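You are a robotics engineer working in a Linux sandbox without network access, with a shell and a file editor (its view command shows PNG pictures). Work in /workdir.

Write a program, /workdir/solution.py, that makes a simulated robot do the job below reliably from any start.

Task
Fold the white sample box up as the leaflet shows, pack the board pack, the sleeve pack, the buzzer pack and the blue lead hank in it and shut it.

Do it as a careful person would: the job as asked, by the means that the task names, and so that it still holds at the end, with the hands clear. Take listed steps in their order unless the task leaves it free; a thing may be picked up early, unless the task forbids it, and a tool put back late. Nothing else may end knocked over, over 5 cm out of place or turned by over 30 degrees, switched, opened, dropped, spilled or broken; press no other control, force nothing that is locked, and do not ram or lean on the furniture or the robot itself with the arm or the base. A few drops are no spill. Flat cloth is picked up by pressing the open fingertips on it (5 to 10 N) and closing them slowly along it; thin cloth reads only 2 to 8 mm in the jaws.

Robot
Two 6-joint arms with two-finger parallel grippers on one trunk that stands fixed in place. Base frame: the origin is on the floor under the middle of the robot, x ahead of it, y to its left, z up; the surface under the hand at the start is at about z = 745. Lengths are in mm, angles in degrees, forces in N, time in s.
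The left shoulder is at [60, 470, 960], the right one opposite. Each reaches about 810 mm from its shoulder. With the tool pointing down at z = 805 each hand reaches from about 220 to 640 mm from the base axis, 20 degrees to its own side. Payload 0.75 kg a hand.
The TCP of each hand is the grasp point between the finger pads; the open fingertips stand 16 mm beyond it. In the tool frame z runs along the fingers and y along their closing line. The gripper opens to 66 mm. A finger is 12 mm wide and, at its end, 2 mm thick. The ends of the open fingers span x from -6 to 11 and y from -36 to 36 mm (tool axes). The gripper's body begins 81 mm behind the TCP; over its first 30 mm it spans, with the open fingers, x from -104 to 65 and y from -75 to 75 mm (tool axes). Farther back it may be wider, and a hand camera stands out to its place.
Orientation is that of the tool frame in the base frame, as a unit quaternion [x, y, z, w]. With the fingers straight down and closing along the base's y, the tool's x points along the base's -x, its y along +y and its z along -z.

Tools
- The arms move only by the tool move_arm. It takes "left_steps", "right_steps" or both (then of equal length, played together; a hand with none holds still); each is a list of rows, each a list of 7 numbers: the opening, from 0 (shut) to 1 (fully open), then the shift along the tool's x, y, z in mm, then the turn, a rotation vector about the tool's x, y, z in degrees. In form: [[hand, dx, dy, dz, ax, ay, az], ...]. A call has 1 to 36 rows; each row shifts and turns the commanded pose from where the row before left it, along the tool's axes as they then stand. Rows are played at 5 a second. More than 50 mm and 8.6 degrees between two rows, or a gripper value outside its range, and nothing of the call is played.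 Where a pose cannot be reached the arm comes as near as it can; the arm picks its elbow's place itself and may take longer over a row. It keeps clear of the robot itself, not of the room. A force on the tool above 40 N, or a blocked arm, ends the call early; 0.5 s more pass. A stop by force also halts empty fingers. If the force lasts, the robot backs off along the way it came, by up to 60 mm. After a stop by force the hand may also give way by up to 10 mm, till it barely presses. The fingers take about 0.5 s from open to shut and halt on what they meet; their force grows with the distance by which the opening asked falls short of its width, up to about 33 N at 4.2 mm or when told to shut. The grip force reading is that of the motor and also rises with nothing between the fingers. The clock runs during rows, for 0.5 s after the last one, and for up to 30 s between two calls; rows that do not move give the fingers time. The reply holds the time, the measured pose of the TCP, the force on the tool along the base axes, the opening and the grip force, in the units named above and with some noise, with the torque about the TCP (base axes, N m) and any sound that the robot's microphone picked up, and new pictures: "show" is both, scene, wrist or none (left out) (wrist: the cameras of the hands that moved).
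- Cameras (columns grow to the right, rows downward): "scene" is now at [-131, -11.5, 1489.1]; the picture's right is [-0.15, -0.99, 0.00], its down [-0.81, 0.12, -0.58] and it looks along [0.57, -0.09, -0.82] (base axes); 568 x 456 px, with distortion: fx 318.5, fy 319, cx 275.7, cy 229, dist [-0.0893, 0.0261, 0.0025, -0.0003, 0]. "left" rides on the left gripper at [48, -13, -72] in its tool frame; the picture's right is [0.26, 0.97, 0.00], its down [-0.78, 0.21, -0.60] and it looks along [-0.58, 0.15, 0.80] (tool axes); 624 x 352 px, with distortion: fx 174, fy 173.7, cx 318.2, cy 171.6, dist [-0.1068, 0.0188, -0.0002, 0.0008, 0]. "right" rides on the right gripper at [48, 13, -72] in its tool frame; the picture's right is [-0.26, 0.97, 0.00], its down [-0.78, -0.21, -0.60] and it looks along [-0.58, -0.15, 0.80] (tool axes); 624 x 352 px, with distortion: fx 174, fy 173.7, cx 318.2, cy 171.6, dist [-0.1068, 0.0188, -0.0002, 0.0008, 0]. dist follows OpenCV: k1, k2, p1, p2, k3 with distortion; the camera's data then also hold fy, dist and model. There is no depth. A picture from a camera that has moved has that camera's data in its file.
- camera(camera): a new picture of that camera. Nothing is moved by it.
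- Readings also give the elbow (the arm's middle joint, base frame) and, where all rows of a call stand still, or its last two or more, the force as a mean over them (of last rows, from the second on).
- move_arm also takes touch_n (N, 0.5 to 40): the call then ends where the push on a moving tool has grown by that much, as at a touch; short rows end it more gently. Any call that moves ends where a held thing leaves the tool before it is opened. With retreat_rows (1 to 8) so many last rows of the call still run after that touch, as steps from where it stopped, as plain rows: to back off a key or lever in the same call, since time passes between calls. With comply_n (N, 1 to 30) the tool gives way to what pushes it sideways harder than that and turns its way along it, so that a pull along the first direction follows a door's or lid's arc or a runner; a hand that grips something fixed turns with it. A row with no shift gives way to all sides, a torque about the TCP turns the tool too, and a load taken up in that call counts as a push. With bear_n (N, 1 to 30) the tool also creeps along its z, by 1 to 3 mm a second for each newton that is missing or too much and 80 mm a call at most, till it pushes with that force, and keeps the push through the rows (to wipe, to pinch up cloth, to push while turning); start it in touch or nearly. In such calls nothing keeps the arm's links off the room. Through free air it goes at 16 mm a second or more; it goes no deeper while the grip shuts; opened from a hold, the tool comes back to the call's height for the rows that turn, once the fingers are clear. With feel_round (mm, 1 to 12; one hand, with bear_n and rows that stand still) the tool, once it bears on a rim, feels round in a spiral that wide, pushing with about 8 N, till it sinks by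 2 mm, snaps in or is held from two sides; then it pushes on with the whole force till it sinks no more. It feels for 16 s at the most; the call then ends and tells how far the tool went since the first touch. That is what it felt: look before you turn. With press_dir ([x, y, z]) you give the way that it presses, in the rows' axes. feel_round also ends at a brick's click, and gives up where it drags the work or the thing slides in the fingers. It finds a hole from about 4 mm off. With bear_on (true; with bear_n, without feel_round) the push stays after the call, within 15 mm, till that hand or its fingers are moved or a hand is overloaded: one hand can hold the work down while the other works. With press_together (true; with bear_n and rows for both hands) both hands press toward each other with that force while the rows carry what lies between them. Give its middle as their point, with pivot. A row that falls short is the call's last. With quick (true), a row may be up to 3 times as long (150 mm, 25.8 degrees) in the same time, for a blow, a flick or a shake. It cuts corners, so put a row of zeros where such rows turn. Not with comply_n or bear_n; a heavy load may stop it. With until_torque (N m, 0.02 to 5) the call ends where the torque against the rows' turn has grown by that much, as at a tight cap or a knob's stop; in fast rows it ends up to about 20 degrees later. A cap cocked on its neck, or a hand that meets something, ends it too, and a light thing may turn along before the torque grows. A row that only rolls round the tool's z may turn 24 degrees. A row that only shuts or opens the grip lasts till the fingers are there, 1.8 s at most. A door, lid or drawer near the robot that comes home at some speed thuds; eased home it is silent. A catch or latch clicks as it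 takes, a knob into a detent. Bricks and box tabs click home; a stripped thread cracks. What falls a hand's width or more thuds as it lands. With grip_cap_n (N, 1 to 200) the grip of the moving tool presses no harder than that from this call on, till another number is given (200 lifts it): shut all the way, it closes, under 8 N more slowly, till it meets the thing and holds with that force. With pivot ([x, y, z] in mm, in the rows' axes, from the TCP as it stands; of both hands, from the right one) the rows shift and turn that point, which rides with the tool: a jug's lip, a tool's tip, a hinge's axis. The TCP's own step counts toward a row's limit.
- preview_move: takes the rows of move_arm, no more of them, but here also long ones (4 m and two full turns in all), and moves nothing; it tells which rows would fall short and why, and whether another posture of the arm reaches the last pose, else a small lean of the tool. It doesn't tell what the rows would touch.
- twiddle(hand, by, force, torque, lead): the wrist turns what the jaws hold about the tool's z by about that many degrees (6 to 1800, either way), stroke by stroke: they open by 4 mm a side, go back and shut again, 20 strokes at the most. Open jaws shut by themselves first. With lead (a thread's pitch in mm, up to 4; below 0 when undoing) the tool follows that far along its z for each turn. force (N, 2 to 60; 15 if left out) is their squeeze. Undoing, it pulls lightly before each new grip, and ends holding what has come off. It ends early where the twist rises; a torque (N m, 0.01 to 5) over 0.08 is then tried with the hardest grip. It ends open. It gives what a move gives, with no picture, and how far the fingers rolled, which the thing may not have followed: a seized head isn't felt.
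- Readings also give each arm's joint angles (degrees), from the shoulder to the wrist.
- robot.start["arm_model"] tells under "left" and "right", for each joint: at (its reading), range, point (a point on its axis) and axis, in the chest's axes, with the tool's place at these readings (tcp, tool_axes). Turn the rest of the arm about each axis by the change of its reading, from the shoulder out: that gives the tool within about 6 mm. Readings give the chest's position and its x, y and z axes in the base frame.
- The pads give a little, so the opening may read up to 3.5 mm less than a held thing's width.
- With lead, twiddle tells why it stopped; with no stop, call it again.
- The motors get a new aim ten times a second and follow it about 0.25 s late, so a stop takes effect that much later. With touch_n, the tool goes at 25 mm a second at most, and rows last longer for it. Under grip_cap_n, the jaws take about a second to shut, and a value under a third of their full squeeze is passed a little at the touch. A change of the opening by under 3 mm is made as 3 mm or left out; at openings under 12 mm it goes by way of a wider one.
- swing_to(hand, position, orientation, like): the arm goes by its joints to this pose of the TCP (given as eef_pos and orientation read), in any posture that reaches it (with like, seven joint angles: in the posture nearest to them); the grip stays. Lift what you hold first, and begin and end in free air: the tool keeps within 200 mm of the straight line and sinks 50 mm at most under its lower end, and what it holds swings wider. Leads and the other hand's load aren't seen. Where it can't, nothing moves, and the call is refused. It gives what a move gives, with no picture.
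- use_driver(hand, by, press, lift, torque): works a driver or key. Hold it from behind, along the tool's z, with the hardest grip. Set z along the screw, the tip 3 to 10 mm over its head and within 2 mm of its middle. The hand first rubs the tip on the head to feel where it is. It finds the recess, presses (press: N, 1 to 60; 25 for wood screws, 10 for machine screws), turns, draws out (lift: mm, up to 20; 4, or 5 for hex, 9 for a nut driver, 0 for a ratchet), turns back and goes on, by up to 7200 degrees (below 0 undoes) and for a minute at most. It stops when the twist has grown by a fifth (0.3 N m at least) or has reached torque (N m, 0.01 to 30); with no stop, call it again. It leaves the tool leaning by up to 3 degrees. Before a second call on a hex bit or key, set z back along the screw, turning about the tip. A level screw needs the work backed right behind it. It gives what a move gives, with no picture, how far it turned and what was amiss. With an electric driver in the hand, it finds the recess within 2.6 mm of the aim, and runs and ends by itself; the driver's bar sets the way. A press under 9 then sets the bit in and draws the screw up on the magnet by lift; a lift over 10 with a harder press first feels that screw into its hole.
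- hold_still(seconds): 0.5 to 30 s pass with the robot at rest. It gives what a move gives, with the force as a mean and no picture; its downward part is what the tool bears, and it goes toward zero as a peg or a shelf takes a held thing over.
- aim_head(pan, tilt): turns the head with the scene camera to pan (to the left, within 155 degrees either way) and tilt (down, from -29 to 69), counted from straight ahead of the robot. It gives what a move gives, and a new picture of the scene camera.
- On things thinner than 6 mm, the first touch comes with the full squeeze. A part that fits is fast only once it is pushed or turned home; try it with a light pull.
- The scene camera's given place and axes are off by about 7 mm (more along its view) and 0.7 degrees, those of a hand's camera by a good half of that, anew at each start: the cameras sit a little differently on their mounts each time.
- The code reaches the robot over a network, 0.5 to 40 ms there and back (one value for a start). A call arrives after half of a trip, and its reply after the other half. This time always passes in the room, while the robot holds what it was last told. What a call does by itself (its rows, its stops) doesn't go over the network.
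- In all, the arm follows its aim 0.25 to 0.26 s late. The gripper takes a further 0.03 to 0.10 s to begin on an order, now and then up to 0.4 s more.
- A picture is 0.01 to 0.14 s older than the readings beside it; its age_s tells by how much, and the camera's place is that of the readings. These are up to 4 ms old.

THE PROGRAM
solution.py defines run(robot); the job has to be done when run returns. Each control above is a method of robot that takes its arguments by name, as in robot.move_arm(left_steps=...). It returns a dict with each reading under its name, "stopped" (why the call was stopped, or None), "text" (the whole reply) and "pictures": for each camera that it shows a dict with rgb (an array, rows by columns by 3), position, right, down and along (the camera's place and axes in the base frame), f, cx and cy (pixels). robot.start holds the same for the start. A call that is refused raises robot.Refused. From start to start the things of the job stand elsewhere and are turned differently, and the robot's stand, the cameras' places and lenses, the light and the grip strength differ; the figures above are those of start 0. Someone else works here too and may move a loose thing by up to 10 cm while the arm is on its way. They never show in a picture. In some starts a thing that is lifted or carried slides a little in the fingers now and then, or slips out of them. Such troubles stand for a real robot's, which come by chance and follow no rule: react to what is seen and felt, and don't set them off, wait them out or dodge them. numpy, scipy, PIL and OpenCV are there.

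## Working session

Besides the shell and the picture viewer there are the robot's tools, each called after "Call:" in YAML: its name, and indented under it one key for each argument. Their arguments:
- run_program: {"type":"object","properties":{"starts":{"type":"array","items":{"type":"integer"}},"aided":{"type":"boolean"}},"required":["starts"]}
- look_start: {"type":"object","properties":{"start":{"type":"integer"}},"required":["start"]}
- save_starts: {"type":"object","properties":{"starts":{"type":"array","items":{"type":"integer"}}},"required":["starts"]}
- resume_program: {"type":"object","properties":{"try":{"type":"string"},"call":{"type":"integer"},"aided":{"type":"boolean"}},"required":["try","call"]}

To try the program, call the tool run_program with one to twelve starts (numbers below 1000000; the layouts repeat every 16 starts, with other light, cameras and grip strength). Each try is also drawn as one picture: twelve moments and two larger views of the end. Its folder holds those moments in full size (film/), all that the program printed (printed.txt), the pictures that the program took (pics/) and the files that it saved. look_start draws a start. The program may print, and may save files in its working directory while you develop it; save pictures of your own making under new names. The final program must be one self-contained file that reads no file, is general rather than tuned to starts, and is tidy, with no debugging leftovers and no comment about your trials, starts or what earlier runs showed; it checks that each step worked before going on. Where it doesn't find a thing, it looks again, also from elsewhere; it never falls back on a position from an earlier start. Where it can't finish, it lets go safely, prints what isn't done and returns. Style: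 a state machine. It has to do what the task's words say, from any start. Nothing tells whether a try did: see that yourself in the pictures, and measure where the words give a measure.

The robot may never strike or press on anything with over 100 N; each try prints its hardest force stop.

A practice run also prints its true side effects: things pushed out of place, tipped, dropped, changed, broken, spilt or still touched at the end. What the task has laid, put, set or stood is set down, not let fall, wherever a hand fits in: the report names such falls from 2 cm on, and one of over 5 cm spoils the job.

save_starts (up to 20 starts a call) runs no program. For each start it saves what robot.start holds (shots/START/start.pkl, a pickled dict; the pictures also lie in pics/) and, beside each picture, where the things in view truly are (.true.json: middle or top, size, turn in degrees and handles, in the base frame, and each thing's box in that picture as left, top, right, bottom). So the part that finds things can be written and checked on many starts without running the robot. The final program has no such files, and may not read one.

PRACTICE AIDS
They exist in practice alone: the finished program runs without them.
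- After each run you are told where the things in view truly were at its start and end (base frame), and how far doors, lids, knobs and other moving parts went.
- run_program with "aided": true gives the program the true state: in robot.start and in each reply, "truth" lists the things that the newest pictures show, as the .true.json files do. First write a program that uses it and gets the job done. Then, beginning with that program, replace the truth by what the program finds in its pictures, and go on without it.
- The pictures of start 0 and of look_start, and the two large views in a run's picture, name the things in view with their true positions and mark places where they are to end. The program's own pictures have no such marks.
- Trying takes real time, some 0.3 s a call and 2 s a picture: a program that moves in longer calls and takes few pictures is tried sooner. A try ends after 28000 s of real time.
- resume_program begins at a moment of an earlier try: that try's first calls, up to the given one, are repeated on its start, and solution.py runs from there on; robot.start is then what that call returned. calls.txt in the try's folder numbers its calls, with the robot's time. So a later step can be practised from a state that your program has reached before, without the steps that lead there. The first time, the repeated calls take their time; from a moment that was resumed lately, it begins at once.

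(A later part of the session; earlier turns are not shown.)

```bash
cd /workdir && cat src/c_motion.py src/d_bench.py
```

```text
# ---------------------------------------------------------------- moving the soft arms

TCP, TIP, JAW = V(0, 0, 0), V(0, 0, 16), 66.0
SAG = rad([0, .114, .101, .124, .327, 0])           # per N m of weight
PLAY = rad([.156, .467, .183, .136, .203, .167])    # by which friction holds a joint back
PLAY_LOADED = rad([0, .08, .069, .175, .021, 0])    # more of it, per N m of load
STIFFNESS = V(70, 265, 227, 78, 37, 10)             # N m / rad

# A way puts the point `tip` of the tool at `point`; what it leaves out stays as it was.
Way = namedtuple('Way', 'point axes opening push tip', defaults=(None,) * 5)
Step = namedtuple('Step', 'q opening push tip')


def dwell(rows, **change):
    return [Way(**change)] + [Way()] * (rows - 1)


class Frame(namedtuple('Frame', 'axes origin')):
    """A frame in which ways are laid out."""

    def point(self, *local):
        return self.origin + self.axes @ V(*local)

    def local(self, point):
        return (point - self.origin) @ self.axes

    def way(self, point=None, axes=None, opening=None, push=None, tip=None):
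        return Way(None if point is None else self.point(*point), None if axes is None else self.axes @ axes,
                   opening, None if push is None else self.axes @ (push * np.ones(3)), tip)


class Arm:
    """An arm's state, and the rows that take it along a way in spite of its sag and friction."""

    def __init__(self, hand, belief, reply):
        self.hand, self.belief = hand, belief
        self.read(reply)
        self.goal = Step(self.q, JAW, np.zeros(3), TIP)
        self.lean, self.command, self.doubt = np.zeros(6), self.aim(self.goal, 0), 1.0

    def read(self, reply):
        self.q = read_joints(reply, self.hand)
        self.opening = reply[self.hand + '_opening']

    def pose(self, q, tip=TIP):
        p, R = forward(self.hand, q + self.belief[self.hand + ' joints'])
        return p + R @ tip, R

    def where(self, tip=TIP):
        return self.pose(self.q, tip)[0]

    def lag(self):
        """From where the working point is to where it should be."""
        return self.pose(self.goal.q, self.goal.tip)[0] - self.where(self.goal.tip)

    def solve(self, point, axes, tip=TIP, near=None):
        """The joint readings that put `tip` at a point, or None."""
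        error = self.belief[self.hand + ' joints']
        q = inverse(self.hand, point - axes @ tip, axes, near)
        return None if q is None or (q - error < LOW).any() or (q - error > HIGH).any() else q - error

    def reaches(self, point, axes, tip=TIP):
        q = self.solve(point, axes, tip)
        return q is not None and q[2] > rad(28) and q[1] < rad(66) and np.abs(q[3:]).max() < rad(165)

    def eased(self, point, axes, tip=TIP):
        """The axes, leant away from the shoulder as little as brings the point within easy reach."""
        across = unit(np.cross(point - shoulder(self.hand), EZ))
        for lean in rad(np.arange(0, 80, 3)):
            if self.reaches(point, turn(across * lean) @ axes, tip):
                return turn(across * lean) @ axes
        raise Trouble(f'the {self.hand} arm does not reach {np.round(point)}')

    def give(self, step):
        """How far the joints yield under a step's push."""
        p, R, points, axes = chain(self.hand, step.q)
        return np.cross(axes, p + R @ step.tip - points) @ step.push * 1e-3 / STIFFNESS

    def aim(self, step, lean):
        """The pose to command so that the arm comes to rest at a step, pushing as it says."""
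        p, R, points, axes = chain(self.hand, step.q)
        weight = np.zeros(6)
        for mass, centre, n in ((1.0, (points[0] + points[2]) / 2, 2), (0.9, (points[2] + points[3]) / 2, 4),
                                (0.9, points[3] + R[:, 2] * 90, 6)):
            weight[:n] += 9.81e-3 * mass * (np.cross(centre - points[:n], -EZ) * axes[:n]).sum(1)
        give = self.give(step)
        friction = PLAY + PLAY_LOADED * np.abs(weight - give * STIFFNESS)
        return forward(self.hand, step.q - SAG * weight + friction * lean + give)

    def rows(self, steps):
        rows = []
        for step in steps:
            self.lean = np.clip(self.lean + (step.q - self.goal.q + 0.4 * self.give(step)) / rad(0.06), -1, 1)
            self.goal = step
            (p0, R0), (p1, R1) = self.command, self.aim(step, self.lean)
            shift, twist = R0.T @ (p1 - p0), rotvec(R0.T @ R1)
            k = min(1, 49.5 / (norm(shift) + 1e-9), rad(8.5) / (norm(twist) + 1e-9))
            rows.append(np.r_[np.clip(step.opening / JAW, 0, 1), k * shift, deg(k * twist)].tolist())
            self.command = p0 + R0 @ shift * k, R0 @ turn(twist * k)
        return rows

    def learn(self, gain):
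        """At rest in free air: infer from where the arm is what command it is following."""
        (p0, R0), (p1, R1) = self.command, self.aim(self.goal._replace(q=self.q), self.lean)
        self.command = p0 + gain * (p1 - p0), R0 @ turn(gain * rotvec(R0.T @ R1))

    def halt(self, settled):
        """A move has ended early. Unless the arm has settled since, its command is the pose that it reads."""
        self.goal, self.doubt = self.goal._replace(q=self.q, push=np.zeros(3)), 1.0
        self.command = self.aim(self.goal, self.lean) if settled else forward(self.hand, self.q)

    def line(self, ways, pace=20.0, swing=5.0, start=None):
        """Steps along straight lines through the ways, of at most `pace` mm and `swing` degrees."""
        last, steps = start or self.goal, []
        for way in ways:
            tip = way.tip if way.tip is not None else last.tip if way.point is None else TIP
            p, R = self.pose(last.q, tip)
            point = p if way.point is None else way.point
            twist = np.zeros(3) if way.axes is None else rotvec(R.T @ way.axes)
            opening = last.opening if way.opening is None else way.opening
            push, before = last.push if way.push is None else way.push * np.ones(3), last.push
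            n = int(max(1, np.ceil(norm(point - p) / pace - 0.01), np.ceil(deg(norm(twist)) / swing - 0.01)))
            for k in np.arange(1, n + 1) / n:
                q = last.q if way.point is None else self.solve(p + (point - p) * k, R @ turn(twist * k), tip, last.q)
                if q is None or np.abs(q - last.q).max() > rad(40):
                    raise Trouble(f'the {self.hand} arm does not reach {np.round(point)}')
                last = Step(q, opening, before + (push - before) * k, tip)
                steps.append(last)
        return steps

    def follows(self, ways):
        """Whether the arm can go through the ways once it is at the first."""
        q = self.solve(ways[0].point, ways[0].axes)
        with contextlib.suppress(Trouble):
            return q is not None and bool(self.line(ways, start=self.goal._replace(q=q)))
        return False

    def swing(self, q, opening, last, floor):
        """Steps straight through joint space, raised wherever the fingertips would pass under `floor`."""
        poses = [self.pose(last.q + (q - last.q) * k) for k in np.linspace(0, 1, 13)]
        need = [max(norm(b[0] - a[0]) / 36, deg(norm(rotvec(a[1].T @ b[1]))) / 7.2) for a, b in zip(poses, poses[1:])]
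        n = int(max(1, np.ceil(12 * max(need)), np.ceil(np.abs(q - last.q).max() / rad(10))))
        floor, steps = min(floor, poses[0][0][2], poses[-1][0][2]), []
        for k in np.arange(1, n + 1) / n:
            between = last.q + (q - last.q) * k
            p, R = self.pose(between)
            raised = self.solve(p + EZ * max(0, floor - p[2]), R, TIP, between)
            steps.append(Step(between if raised is None else raised, opening, np.zeros(3), TIP))
        return steps

    def route(self, way, height):
        """Steps up to a height over the table, across, and down to a way."""
        tip, steps = TIP if way.tip is None else way.tip, []
        p, R = self.pose(self.goal.q)
        if p[2] < TABLE + height - 5:
            up = V(*p[:2], TABLE + height)
            steps = self.line([Way(up, self.eased(up, R), push=0)])
        last, top = ([self.goal] + steps)[-1], V(*way.point[:2], max(way.point[2], TABLE + height))
        q = self.solve(top, self.eased(top, way.axes, tip), tip)
        steps += self.swing(q, last.opening if way.opening is None else way.opening, last, TABLE + height)
        return steps + self.line([way], start=steps[-1])


class Rig:
    """Both arms and the cameras."""

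    def __init__(self, robot):
        self.robot, self.belief = robot, Belief()
        self.arms = {hand: Arm(hand, self.belief, robot.start) for hand in SIDE}
        self.left, self.right = self.arms.values()
        self.heard = ''

    def call(self, control, **arguments):
        try:
            reply = getattr(self.robot, control)(**arguments)
        except self.robot.Refused as refusal:
            raise Trouble(f'{control} was refused: {refusal}') from None
        self.heard += str(reply.get('heard') or '')
        return reply

    def take(self, reply):
        for arm in self.arms.values():
            arm.read(reply)
        return reply

    def play(self, plans, free=False, **options):
        """Play steps, given for one arm or both; `free` says that they end touching nothing."""
        n = max(map(len, plans.values()))
        plans = {arm: [steps[(i * len(steps) - 1) // n] for i in range(1, n + 1)] for arm, steps in plans.items()}
        for i in range(0, n, 36):
            rows = {arm.hand + '_steps': arm.rows(steps[i:i + 36]) for arm, steps in plans.items()}
            reply = self.take(self.call('move_arm', **rows, **options))
            stopped, short = reply['stopped'], [reply[key] for key in reply if 'out of reach' in key]
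            if stopped or short:
                for arm in self.arms.values() if stopped else plans:
                    arm.halt(settled=not stopped or (arm in plans and 'force' in stopped))
                raise Trouble(f'a move ended early: {stopped or short[0]}')
        for arm in plans if free else ():
            arm.learn(arm.doubt)
            arm.doubt = max(0.3, arm.doubt / (1 + arm.doubt))

    def move(self, arm, *ways, pace=20.0, swing=5.0, **options):
        self.play({arm: arm.line(ways, pace, swing)}, **options)

    def travel(self, arm, way, height=80, **options):
        self.play({arm: arm.route(way, height)}, free=True, **options)

    def park(self, *arms, height=110):
        """Take arms out of the head camera's view of the table."""
        self.play({arm: arm.route(Way(V(290, 430 * SIDE[arm.hand], 960), DOWN, JAW), height) for arm in arms},
                  free=True, grip_cap_n=200)

    def wait(self, seconds):
        self.take(self.call('hold_still', seconds=seconds))

    def look(self, name, aim=None):
        """A new picture; with `aim`, the head is first turned to that pan and tilt."""
        reply = self.call('camera', camera=name) if aim is None else self.call('aim_head', pan=aim[0], tilt=aim[1])
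        return View(name, reply['pictures'][name], self.arms[name].q if name in self.arms else None)

# ---------------------------------------------------------------- finding and handling the things

# Calibration poses about a target: along and across the line from the shoulder, height, the two leans, spin.
CALIBRATION = [(0, 0, 140, 0, 0, 130), (50, 10, 80, .5, 0, -40), (-50, 0, 80, .25, -.35, 85),
               (0, 40, 80, .1, .35, 180), (40, -50, 80, .45, -.25, -120)]
HEAD_AIMS = [(5, 52), (22, 48), (-12, 48), (5, 62)]


class Bench(Rig):
    """The rig with what it knows of the table, the box and the packs."""

    def __init__(self, robot):
        super().__init__(robot)
        self.near = self.right_edge = self.foot = None
        self.holding = {}       # arm: the part of the box that it holds
        self.spots = {}         # pack: where it lies on the table
        self.packed = {}        # pack: where it lies in the box, in the box's frame
        self.load = None        # the pack in the right hand, and its frame at the fingertips

    @property
    def loose(self):
        return [pack for pack in PACKS if pack not in self.packed]

    @property
    def box(self):
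        """The frame on the table under the middle of the box's floor."""
        x, y, yaw, rise = self.belief['box'][:4]
        return Frame(rz(yaw), V(x, y, TABLE + rise))

    def panel(self, name, pitch=0.0, angles=None):
        """The flat blank's frame as it rides on a panel, with the box tipped about its front edge."""
        R, t = (part[NUMBER[name]] for part in self.belief.frames(self.belief.bent(angles or {})))
        Q, edge = turn(self.box.axes[:, 0] * rad(pitch)), self.box.point(0, -80.5, 0)
        return Frame(Q @ R, edge + Q @ (t - edge))

    @property
    def headroom(self):
        """The height at which fingertips pass over all of the box."""
        return max(80, self.belief.rim()[:, 2].max() - TABLE + 35)

    def sight(self, camera, moved=None, guesses=({},), turns=40, aim=None):
        """Fit the box to a new picture, from each guess at its creases; search if it is not where it was."""
        view, belief = self.look(camera, aim), self.belief
        belief.loosen((3 if self.holding else 6) if moved is None else moved)
        for name in set().union(*guesses):
            belief.bend(name, belief.angle(name), 7)
        fit = belief.best_fit(view, guesses)
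        if not fit.sound and turns:
            lost = copy.deepcopy(belief)
            lost.suppose(lost.at['place'], lost.search(view, rad(np.arange(-turns, turns + 1, 5))), (15, 15, 0.1))
            fit = max(fit, lost.best_fit(view, guesses), key=lambda f: f.merit)
        if fit.sound:
            belief.adopt(fit)
        return view if fit.sound else None

    def locate(self, *cameras, **options):
        """Find the box with the first of the cameras that shows it."""
        for camera in cameras:
            view = self.sight(camera, **options)
            if view:
                return view
        raise Trouble('the box is not seen')

    def overview(self, **options):
        """Find the box with the head camera, turning the head if need be."""
        for aim in HEAD_AIMS:
            view = self.sight('scene', aim=aim, **options)
            if view:
                return view
        raise Trouble('the box is not seen')

    def approach(self, arm, way, height=80, **options):
        """Go to a way that is clear of the box, and look from there."""
        aimed = self.box.origin
        self.travel(arm, way, height)
        self.locate(arm.hand, 'scene', **options)
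        if norm(self.box.origin - aimed) > 20:
            raise Trouble('the box has moved')

    def calibrate_arm(self, arm, target):
        """Learn an arm's joint errors and its camera's mount from views of the blank."""
        belief, out = self.belief, unit((target - shoulder(arm.hand)) * [1, 1, 0])
        across, used = np.cross(EZ, out) * SIDE[arm.hand], 0
        for along, aside, height, lean, tilt, spin in CALIBRATION:
            point = target + along * out + aside * across + height * EZ
            axes = tool(lean * out + tilt * across - EZ, x=np.cos(rad(spin)) * out + np.sin(rad(spin)) * across)
            self.travel(arm, Way(point, arm.eased(point, axes), JAW), height=75)
            view, guesses = self.look(arm.hand), np.tile(belief.x, (3, 1))
            guesses[:, belief.at[arm.hand + ' joints'][3]] += rad([0, -4, 4])
            fit = max((belief.fit(view, guess) for guess in guesses[:1 if used else 3]), key=lambda f: f.merit)
            if fit.sound:
                belief.adopt(fit)
                used += 1
        if used < 4:
            raise Trouble(f'the {arm.hand} camera does not show the blank')

    def carry(self, arm, x, y, yaw=0.0):
        """Slide the box, which the arm grips, to a place."""
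        box, (p, R) = self.box, arm.pose(arm.goal.q)
        there = Frame(rz(rad(yaw)), V(x, y, box.origin[2]))
        self.move(arm, there.way(box.local(p), box.axes.T @ R), pace=12, swing=3)
        self.belief.x[self.belief.at['place']] = x, y, rad(yaw)
        self.belief.loosen(2)

    def grip(self, arm, low, high, what, rows=5, **options):
        """Shut the jaws, and check that they hold something of the right thickness."""
        self.move(arm, *dwell(rows, opening=0), **options)
        if not low < arm.opening < high:
            raise Trouble(f'the {arm.hand} hand missed {what}')

    # ------------------------------------------------------------ packs

    def find_packs(self, view):
        """Note where the packs that are still to be packed show on the table."""
        found = {}
        for pack in sorted(self.loose, key=lambda pack: pack is SLEEVE):
            spot = find_on_table(self.belief, view, pack, (self.near, self.right_edge), (self.foot, 400), 2.5,
                                 [spot.point for spot in found.values()])
            if spot:
                found[pack] = spot
        self.spots.update(found)

    def find_inside(self, pack):
        """Where the right hand's camera shows a pack in the box, or None."""
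        view = self.sight('right') or self.look('right')
        return find_in_box(self.belief, view, pack, [self.box.point(*spot.point) for spot in self.packed.values()])

    def find_again(self, pack, spot):
        """Where the right hand's camera shows a pack near a spot, or None."""
        if spot.point[2] > TABLE:
            return self.find_inside(pack)
        return find_on_table(self.belief, self.look('right'), pack, spot.point[:2] - 45, spot.point[:2] + 45, 1.5,
                             [other.point for other in self.spots.values()])

    def seek(self, pack):
        """Look for a pack with the head camera, then with the right hand's camera from several places."""
        self.spots.pop(pack, None)
        self.park(self.right)
        self.find_packs(self.look('scene'))
        for x, y in ((360, -260), (460, -200), (460, -70), (360, -120)):
            if pack not in self.spots:
                point = V(x, y, TABLE + 150)
                self.travel(self.right, Way(point, self.right.eased(point, DOWN), JAW), height=150)
                self.find_packs(self.look('right'))
        if pack not in self.spots:
            raise Trouble(f'the {pack.name} is not found')

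    def over(self, spot, height):
        """The way with the right hand's jaws across a pack."""
        along = V(np.cos(spot.yaw), np.sin(spot.yaw), 0)
        axes = tool(-EZ, x=-along if along @ (1, 0.3, 0) > 0 else along)
        point = spot.point + height * EZ
        return Way(point, self.right.eased(point, axes))

    def in_reach(self, spot):
        return norm((spot.point - shoulder('right'))[:2]) < 610

    def drag(self, pack):
        """Press on a pack that lies too far off and draw it nearer."""
        arm, spot = self.right, self.spots[pack]
        off = (spot.point - shoulder('right')) * [1, 1, 0]
        back = unit(-unit(off) - 0.3 * EY)
        start = spot.point + 6 * back + pack.height * EZ
        end = start + back * (norm(off) - 555)
        tip = V(6, 0, 16)
        axes = arm.eased(start, tool(-EZ - 0.4 * back, x=back), tip)
        self.move(arm, Way(start + 12 * EZ, axes, 22, tip=tip), free=True)
        self.move(arm, Way(start, tip=tip), *dwell(2, push=-6 * EZ), Way(push=2 * back - 6 * EZ), Way(end, tip=tip),
                  Way(push=0), Way(end + 30 * EZ, tip=tip), pace=8)
        self.spots[pack] = spot._replace(point=spot.point + end - start)

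    def grasp(self, pack, spot):
        """Go down on a pack and grip it across its width; if that fails, open and rise again."""
        arm, way = self.right, self.over(spot, 4)
        by_the_box = np.abs(self.box.local(spot.point)[:2]).max() < 140
        rise, opening = (58, pack.width + 12) if by_the_box else (32, JAW)
        way = way._replace(point=way.point + EZ * abs(way.axes[2, 1]) * pack.width / 2, opening=opening)
        self.travel(arm, way._replace(point=way.point + rise * EZ), height=rise + 4)
        self.move(arm, way, Way(), pace=10)
        if arm.lag()[2] > -8:
            self.move(arm, *dwell(6, opening=0), grip_cap_n=20)
            if abs(arm.opening - pack.width + 1.5) < 6:
                p, R = arm.pose(arm.q)
                self.load = pack, Frame(R.T @ rz(spot.yaw), R.T @ (spot.point - p))
                return True
        self.move(arm, *dwell(4, opening=opening), Way(way.point + 66 * EZ))
        return False

    def pick(self, pack):
        """Find a pack from close by, draw it nearer if need be, and grip it."""
        arm = self.right
        for _ in range(8):
            if pack not in self.spots:
                self.seek(pack)
            spot = self.spots.pop(pack)
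            above, out = self.over(spot, 85), unit((spot.point - shoulder('right')) * [1, 1, 0])
            axes = above.axes if self.in_reach(spot) else arm.eased(above.point, tool(0.4 * out - EZ, x=-out))
            self.travel(arm, Way(above.point, axes, JAW), height=85)
            seen = self.find_again(pack, spot)
            if not seen:
                continue
            self.spots[pack] = seen
            if norm(seen.point - spot.point) > 22:
                continue
            if not self.in_reach(seen):
                self.drag(pack)
                continue
            if self.grasp(pack, seen):
                del self.spots[pack]
                return
        raise Trouble(f'the {pack.name} cannot be picked up')

    def over_place(self, point, yaw, height):
        """The way that has the gripped pack at a height over a place."""
        (pack, held), arm = self.load, self.right
        R, tip = arm.pose(arm.goal.q)[1], TIP + held.origin
        lengthwise = rz(yaw) if (R @ held.axes)[:, 0] @ rz(yaw)[:, 0] > 0 else rz(yaw + np.pi)
        axes = arm.eased(point, lengthwise @ held.axes.T, tip)
        tilt = np.abs((axes @ held.axes)[2, :2]) @ (pack.length / 2, pack.width / 2)
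        return Way(point + EZ * (height + tilt), axes, tip=tip)

    def hover(self, point, yaw, height):
        """Lift the gripped pack and carry it over a place."""
        pack, way, p = self.load[0], self.over_place(point, yaw, height), self.right.pose(self.right.goal.q)[0]
        self.move(self.right, Way(V(*p[:2], point[2] + height + 4)), way, Way(), swing=6)
        if self.right.opening < pack.width - 10:
            raise Trouble(f'the {pack.name} slipped out')

    def set_down(self, point, yaw, height):
        """Set the gripped pack down on a place, let go of it and rise to a height."""
        arm, pack, way = self.right, self.load[0], self.over_place(point, yaw, 0)
        self.move(arm, way._replace(point=way.point + 12 * EZ), Way(), pace=12)
        self.move(arm, way._replace(point=way.point + arm.lag() * [1, 1, 0]), Way(push=-2 * EZ), Way(), pace=5)
        self.load = None
        self.move(arm, *dwell(4, opening=pack.width + 7, push=0), way._replace(point=way.point + height * EZ),
                  pace=12, grip_cap_n=200)

    def put_aside(self, height):
        pack, place = self.load[0], self.free_place()
        self.hover(place, 0, height)
        self.set_down(place, 0, 36)
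        self.spots[pack] = Spot(place, 0.0)

    def free_place(self):
        """A place on the right of the table, clear of the other packs."""
        places = grid((max(self.near + 50, 300), max(self.right_edge + 42, -380)),
                      (min(self.near + 270, 540), -175), 5).reshape(-1, 3)
        room = np.min([np.full(len(places), 95)] + [norm(places - s.point, axis=1) for s in self.spots.values()], 0)
        return places[np.argmax(room - 0.05 * norm(places - (350, -300, TABLE), axis=1))]
```

```bash
cd /workdir && sed -n 1,330p src/e_job.py
```

```text
# ---------------------------------------------------------------- the job

STATES = {
    'survey': 'finding the box', 'calibrate': 'finding the box', 'clear': 'making room',
    'sides': 'sides up', 'square': 'sides up', 'ears': 'ears in', 'front': 'front wall up',
    'roll': 'inner wall into its slots', 'lock': 'inner wall into its slots', 'back': 'back wall up',
    'wings': 'wings in', 'flap': 'flap in', 'fill': 'packing', 'shut': 'lid shut', 'inspect': 'lid shut',
}
MOST_TRIES = 6
HALF = {-1: 'left', 1: 'right'}                     # the box's left half lies toward the robot
END = {-1: 'front', 1: 'back'}
STROKES = [(11, 17, 4), (13, 18, 6), (9, 17, 3), (15, 19, 8)]      # squeeze, push down, push inward (N)
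BERTHS = {BOARD: (38, 30), SLEEVE: (-38, 30), BUZZER: (38, -25), HANK: (-37, -25)}


def angles_of(crease, *angles):
    """Guesses at a crease, after the one that it is as believed."""
    return [{}] + [{crease: angle} for angle in angles]


LOCKED = {'front': 89.6, 'top': 79, 'inner': 101}
FRONTS = [{}, LOCKED] + [dict(zip(LOCKED, shape)) for shape in ((0, 0, 0), (35, 0, 0), (50, 46, 52))]
LIDS = [{}] + [{'back': back, 'lid': lid} for back, lid in ((0, 0), (20, 10), (37, 25), (60, 50), (80, 70), (89, 92))]
DOUBTS = {'front': FRONTS, 'roll': FRONTS, 'lock': FRONTS, 'back': LIDS, 'shut': LIDS, 'inspect': LIDS}


class Pinch:
    """The left hand astride the crease of side `s`, one fingertip on the floor and the other outside."""

    LENGTH = 51.5

    def __init__(self, bench, s):
        self.bench, self.arm, self.s = bench, bench.left, s
        self.lean = max((0.15, -0.15, 0.3, -0.3, 0.45, -0.45), key=lambda lean: min(40, self.free_roll(lean)))
        self.most = self.free_roll(self.lean)
        if self.most < 20:
            raise Trouble(f'the left arm does not reach the {HALF[s]} side')

    def free_roll(self, lean):
        """How far the hand can roll if it leans so along the crease."""
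        self.lean = lean
        for roll in range(0, 56, 4):
            point, axes, _, _, tip = self.way(5, 0, roll, 3)
            if not self.arm.reaches(point, axes, tip) or self.arm.solve(point, axes, tip)[4] < rad(20):
                return roll - 4
        return 52

    def tip(self, gap):
        return V(6 * np.sign(self.lean), -self.s * gap / 2, 16)

    def way(self, inset, height, roll, gap, asked=None, down=0, inward=0):
        """The hand rolled about its inner fingertip, which is `inset` from the crease."""
        axes = turn(-self.s * rad(roll) * EY) @ tool((0, -self.lean, -1), y=EX)
        point = self.s * (86.5 - inset), 10, CARD + height + 2 * np.sin(rad(max(0, roll)))
        return self.bench.box.way(point, axes, gap if asked is None else asked, (-self.s * inward, 0, -down),
                                  self.tip(gap))

    def follow(self, inset):
        """The box has gone with the inner fingertip."""
        belief = self.bench.belief
        shift = self.arm.where(self.tip(self.arm.opening)) - self.way(inset, 0, 0, 0).point
        belief.x[belief.at['place'][:2]] += shift[:2]

    def stroke(self, angle, squeeze, down, inward):
        """Pinch the side between its edge and the floor, and roll the hand to bend it up."""
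        move, arm, way = self.bench.move, self.arm, self.way
        reach, rise = self.LENGTH * np.cos(angle), self.LENGTH * np.sin(angle)
        inset, asked = JAW - reach - 4, reach - 8
        move(arm, way(inset, 12, -2.6, JAW), Way(), free=True)
        move(arm, way(inset, 0, -2.6, JAW), way(inset, 0, -2.6, JAW, JAW, down),
             *[way(inset + 1, 0, -2.6, 62, asked, down, inward)] * 7, pace=4, grip_cap_n=squeeze)
        inset = arm.opening - reach
        self.follow(inset)
        rolls = np.r_[-2, -1.2, 0, 2, np.linspace(5, self.most, 11)]
        across = np.minimum(self.LENGTH, inset * np.sin(rad(rolls)) + rise)
        gaps = inset * np.cos(rad(rolls)) + np.sqrt(self.LENGTH ** 2 - across ** 2)
        move(arm, *[way(inset + min(3, k / 4), 0, roll, gap, asked, down - max(0, k - 8) * 0.7, inward)
                    for k, (roll, gap) in enumerate(zip(rolls, gaps))], pace=8, swing=6.5)
        wide = min(JAW, arm.opening + 4)
        move(arm, way(inset, 1, self.most, wide), way(inset, 5, self.most, wide), way(6, 8, self.most - 7, JAW),
             way(6, 14, 10, JAW), pace=8, swing=6.5)

    def fold_over(self):
        """Shut the jaws on the side, which stands it up, and twist it inward and back."""
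        move, arm, way = self.bench.move, self.arm, self.way
        move(arm, way(10, 12, -2, JAW), Way(), free=True)
        move(arm, way(10, 0, -2, JAW), way(10, 0, -2, JAW, JAW, 7), pace=4)
        move(arm, *[way(2 + 8 * gap / JAW, 0, 0, gap, gap - 3, 7) for gap in np.linspace(60, 3, 10)], *dwell(3),
             pace=8, grip_cap_n=25)
        if not 0.8 < arm.opening < 5:
            raise Trouble(f'the left hand missed the {HALF[self.s]} side')
        self.follow(2)
        move(arm, way(2, 0, min(47, self.most), 3, 0, 7))
        self.bench.wait(4)
        move(arm, way(2, 0, 0, 3, 0, 4), way(2, 3, 0, 3, 0), grip_cap_n=200)


def leaning(angle):
    """Tool axes with the jaws closing across the front wall, and the fingers leant toward the lid."""
    return tool((0, np.sin(rad(angle)), -np.cos(rad(angle))), x=-EX)


class Job(Bench):
    """The job's states. Each gives the name of the next one, or raises Trouble and is begun anew."""

    def __init__(self, robot):
        super().__init__(robot)
        self.done, self.tries = set(), Counter()

    @property
    def work_x(self):
        return np.clip(self.near + 75, 378, 410)

    def survey(self):
        self.park(self.left, self.right)
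        self.belief.suppose(self.belief.at['place'], (420, 150, 0), (30, 30, 0.2))
        view = self.overview(turns=180)
        self.near, self.right_edge, self.foot = find_table(self.belief, view)
        self.belief.backdrop = self.near + 4, self.foot - 4
        return 'calibrate'

    def calibrate(self):
        self.belief.forget()
        self.overview(moved=0, turns=180)
        x, y = self.belief['place'][:2]
        x = np.clip(x, 340, self.foot - 200)
        for arm, target in ((self.left, V(x, np.clip(y, 100, 240), TABLE)),
                            (self.right, V(x, np.clip(y - 130, -40, 60), TABLE))):
            self.calibrate_arm(arm, target)
            self.park(arm)
        self.locate('scene', moved=0)
        self.belief.freeze()
        return 'clear'

    def clear(self):
        """Move the packs off the part of the table where the box is folded."""
        for _ in range(8):
            self.spots.clear()
            self.find_packs(self.overview())
            for pack in self.loose:
                if pack not in self.spots:
                    self.seek(pack)
            strays = [pack for pack, spot in self.spots.items() if spot.point[1] > -160]
            if not strays:
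                return 'sides'
            for pack in sorted(strays, key=lambda pack: norm(self.spots[pack].point - shoulder('right'))):
                self.pick(pack)
                self.put_aside(28)
            self.park(self.right)
        raise Trouble('the packs stay in the way')

    # ------------------------------------------------------------ the two sides

    def raise_side(self, s):
        """Bend a side up stroke by stroke, then grip it by its faces and fold it over. The grip stays."""
        side, height = HALF[s] + ' side', 70
        for stroke in range(10):
            pinch, aimed = Pinch(self, s), self.box.origin
            self.travel(self.left, pinch.way(10, 55, 0, JAW), height=height)
            self.locate('left', 'scene', guesses=angles_of(side, 0, 15, 30, 50, 75))
            self.belief.bend(side, self.belief.angle(side))
            if norm(self.box.origin - aimed) > 20:
                continue
            if self.belief.angle(side) > 27:
                pinch.fold_over()
                return pinch
            pinch.stroke(rad(max(0, self.belief.angle(side))), *STROKES[stroke // 2 % len(STROKES)])
            height = 0
        raise Trouble(f'the {side} does not come up')

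    def side_room(self, s):
        """How much room the hand has at a side, before the robot's stand or the leaflet."""
        x = self.box.point(s * 138, 10, 0)[0]
        return self.foot - 77 - x if s > 0 else x - max(247, self.near - 50)

    def sides(self):
        self.locate('scene')
        flat = sorted((s for s in HALF if HALF[s] + ' side' not in self.done), key=self.side_room, reverse=True)
        for s in flat:
            pinch = self.raise_side(s)
            if s == flat[-1]:
                x = self.work_x
            else:
                x = max(self.near + 85, 392) if s > 0 else max(self.near + 75, min(385, self.foot - 215))
            self.carry(self.left, x, 200)
            self.move(self.left, pinch.way(24, 3, 0, 52), *dwell(3), pinch.way(24, 75, 0, 52), pace=15)
            side = HALF[s] + ' side'
            self.belief.bend(side, 75)
            self.locate('left', 'scene', guesses=angles_of(side, 55, 30))
            if self.belief.angle(side) < 50:
                raise Trouble(f'the {side} does not stay up')
            self.belief.bend(side, self.belief.angle(side), 3)
            self.done.add(side)
        return 'square'

    # ------------------------------------------------------------ holding the box

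    def hold_side(self):
        """The left hand grips the side that faces the robot."""
        if self.holding.get(self.left) != 'side':
            self.approach(self.left, self.box.way((-88, 52, 74), tool((0, -.5, -1), x=EY), 44), self.headroom)
            self.move(self.left, self.box.way((-88, 28, 26)), pace=10)
            self.grip(self.left, 0.8, 5, 'the left side', grip_cap_n=200)
            self.move(self.left, self.box.way((-86.5, 28, 26)))
            self.holding[self.left] = 'side'

    def at_front(self, pitch=0.0, height=20, opening=None):
        return self.panel('floor', pitch).way((0, -75.7, height), tool((.2, 0, -1), x=-EX), opening)

    def hold_front(self):
        """The left hand lets go, and the right hand grips the finished front wall."""
        self.release(self.left)
        if self.holding.get(self.right) != 'front':
            self.approach(self.right, self.at_front(height=80, opening=40))
            self.move(self.right, self.at_front(), pace=12)
            self.grip(self.right, 6, 12, 'the front wall', grip_cap_n=200)
            self.holding[self.right] = 'front'

    def pin(self):
        """The right hand presses the blank's front end on the table."""
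        if self.holding.get(self.right) != 'end':
            self.bring(self.left, self.work_x, 200)
            self.approach(self.right, self.box.way((0, -195, 70), tool((.25, .8, -1), y=(1, -.2, 0)), 60))
            self.move(self.right, self.box.way((0, -180, 14)), Way(), free=True)
            self.move(self.right, self.box.way((0, -180, 5)), Way(push=-10 * EZ), pace=4)
            self.holding[self.right] = 'end'

    def release(self, arm):
        """Let go of the box and draw the hand back along its fingers."""
        if self.holding.pop(arm, None):
            p, R = arm.pose(arm.goal.q)
            self.move(arm, *dwell(4, opening=max(30, arm.opening), push=0), Way(p - 55 * R[:, 2]), pace=14)

    def bring(self, arm, x, y):
        """Find the box, and slide it to a place unless it is about there."""
        self.locate('scene', 'left', 'right')
        if norm(self.box.origin[:2] - (x, y)) > 22 or abs(self.belief['place'][2]) > rad(7):
            (self.hold_side if arm is self.left else self.hold_front)()
            self.carry(arm, x, y)
            self.locate('scene', arm.hand)
        self.release(arm)

    @contextlib.contextmanager
    def tipped(self, pitch):
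        """While the right hand tips the box forward, which raises the lid's end to the left hand."""
        ways = [self.at_front(angle) for angle in np.linspace(0, pitch, 7)]
        self.move(self.right, *ways)
        try:
            yield
        finally:
            self.release(self.left)
            if norm(self.right.pose(self.right.goal.q)[0] - ways[0].point) > 2:
                self.move(self.right, *ways[::-1])

    # ------------------------------------------------------------ squaring the sides, and the ears

    def push_over(self, s):
        """Lay a side over inward with one fingertip and keep it there, so that it springs back to upright."""
        arm, tip = self.left, V(0, s * JAW / 2, 16)

        def way(angle, force=0.0, toward=None):
            a, b, lean = rad(angle), rad(toward or angle), rad(13.8) * np.clip((angle - 70) / 50, 0, 1)
            point = s * (86.5 + 36 * np.cos(a) + 1.5 * np.sin(a)), 10, 1.5 + 36 * np.sin(a) - 1.5 * np.cos(a)
            return self.box.way(point, tool((s * np.sin(lean), -.1, -np.cos(lean)), y=EX), JAW,
                                force * V(-s * np.sin(b), 0, np.cos(b)), tip)

        above = self.box.way((s * 112, 10, 75), tool((0, -.1, -1), y=EX), JAW, 0, tip)
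        self.approach(arm, above, 75)
        self.move(arm, self.box.way((s * 122, 10, 55), tip=tip), self.box.way((s * 122, 10, 30), tip=tip), pace=12)
        self.move(arm, way(70), *[way(angle, angle / 35) for angle in range(80, 131, 10)], way(140, 5),
                  way(153, 9, 160), *[way(153, 14, 165)] * 3, pace=6)
        self.wait(22)
        self.move(arm, *[way(angle) for angle in range(150, 79, -10)], above, pace=10)

    def square(self):
        self.pin()
        for s in (1, -1):
            side, ears = HALF[s] + ' side', [f'{HALF[s]} {end} ear' for end in END.values()]
            for _ in range(3):
                if self.belief.angle(side) < 86:
                    self.push_over(s)
                    self.belief.bend(side, 90, 5)
                    for ear in ears:
                        self.belief.bend(ear, -28, 12)
                    self.locate('left', 'scene', moved=10)
            if self.belief.angle(side) < 84:
                raise Trouble(f'the {side} does not stay upright')
        return 'ears'

    def fold_ear(self, s, e):
        """Grip an ear by its faces and twist it well past square about its upright crease."""
        arm, ear = self.left, f'{HALF[s]} {END[e]} ear'

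        def way(angle, flip, height=28, opening=None):
            out = V(-s * np.sin(rad(angle)), e * np.cos(rad(angle)), 0)
            point = V(86.5 * s, 75.8 * e, height) + out * (37.5 + 5.5 * flip)
            return self.box.way(point, tool(-EZ, x=flip * out), opening)

        flips = [flip for flip in (-1, 1) if arm.follows([way(angle, flip) for angle in range(-15, 156, 10)])]
        if not flips:
            raise Trouble(f'the left arm does not reach the {ear}')
        flip = flips[0]
        self.approach(arm, way(-10, flip, 75, 56), 75, guesses=angles_of(ear, 30, 60, 88))
        start = max(-10, self.belief.angle(ear))
        self.move(arm, way(start, flip, 75), way(start, flip), pace=12, swing=8)
        self.grip(arm, 0.8, 5, 'the ' + ear, grip_cap_n=200)
        self.move(arm, *[way(angle, flip) for angle in np.linspace(start, 147, 21)], swing=8)
        self.wait(12)
        self.belief.bend(ear, 87 if arm.opening > 0.8 else 45)
        self.belief.bend(HALF[s] + ' side', 89.5, 1.5)
        self.move(arm, *[way(angle, flip) for angle in np.linspace(147, 88, 9)], *dwell(3, opening=20),
                  way(88, flip, 75), swing=8)
        self.locate('left', 'scene', guesses=angles_of(ear, 45, -20))
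        if self.belief.angle(ear) < 75:
            raise Trouble(f'the {ear} does not stay in')
        self.belief.bend(ear, 87.5, 1.5)
        self.done.add(ear)

    def ears(self):
        self.pin()
        for e in (1, -1):
            for s in (1, -1):
                if f'{HALF[s]} {END[e]} ear' not in self.done:
                    self.fold_ear(s, e)
        self.release(self.right)
        return 'front'

    # ------------------------------------------------------------ the front wall
```

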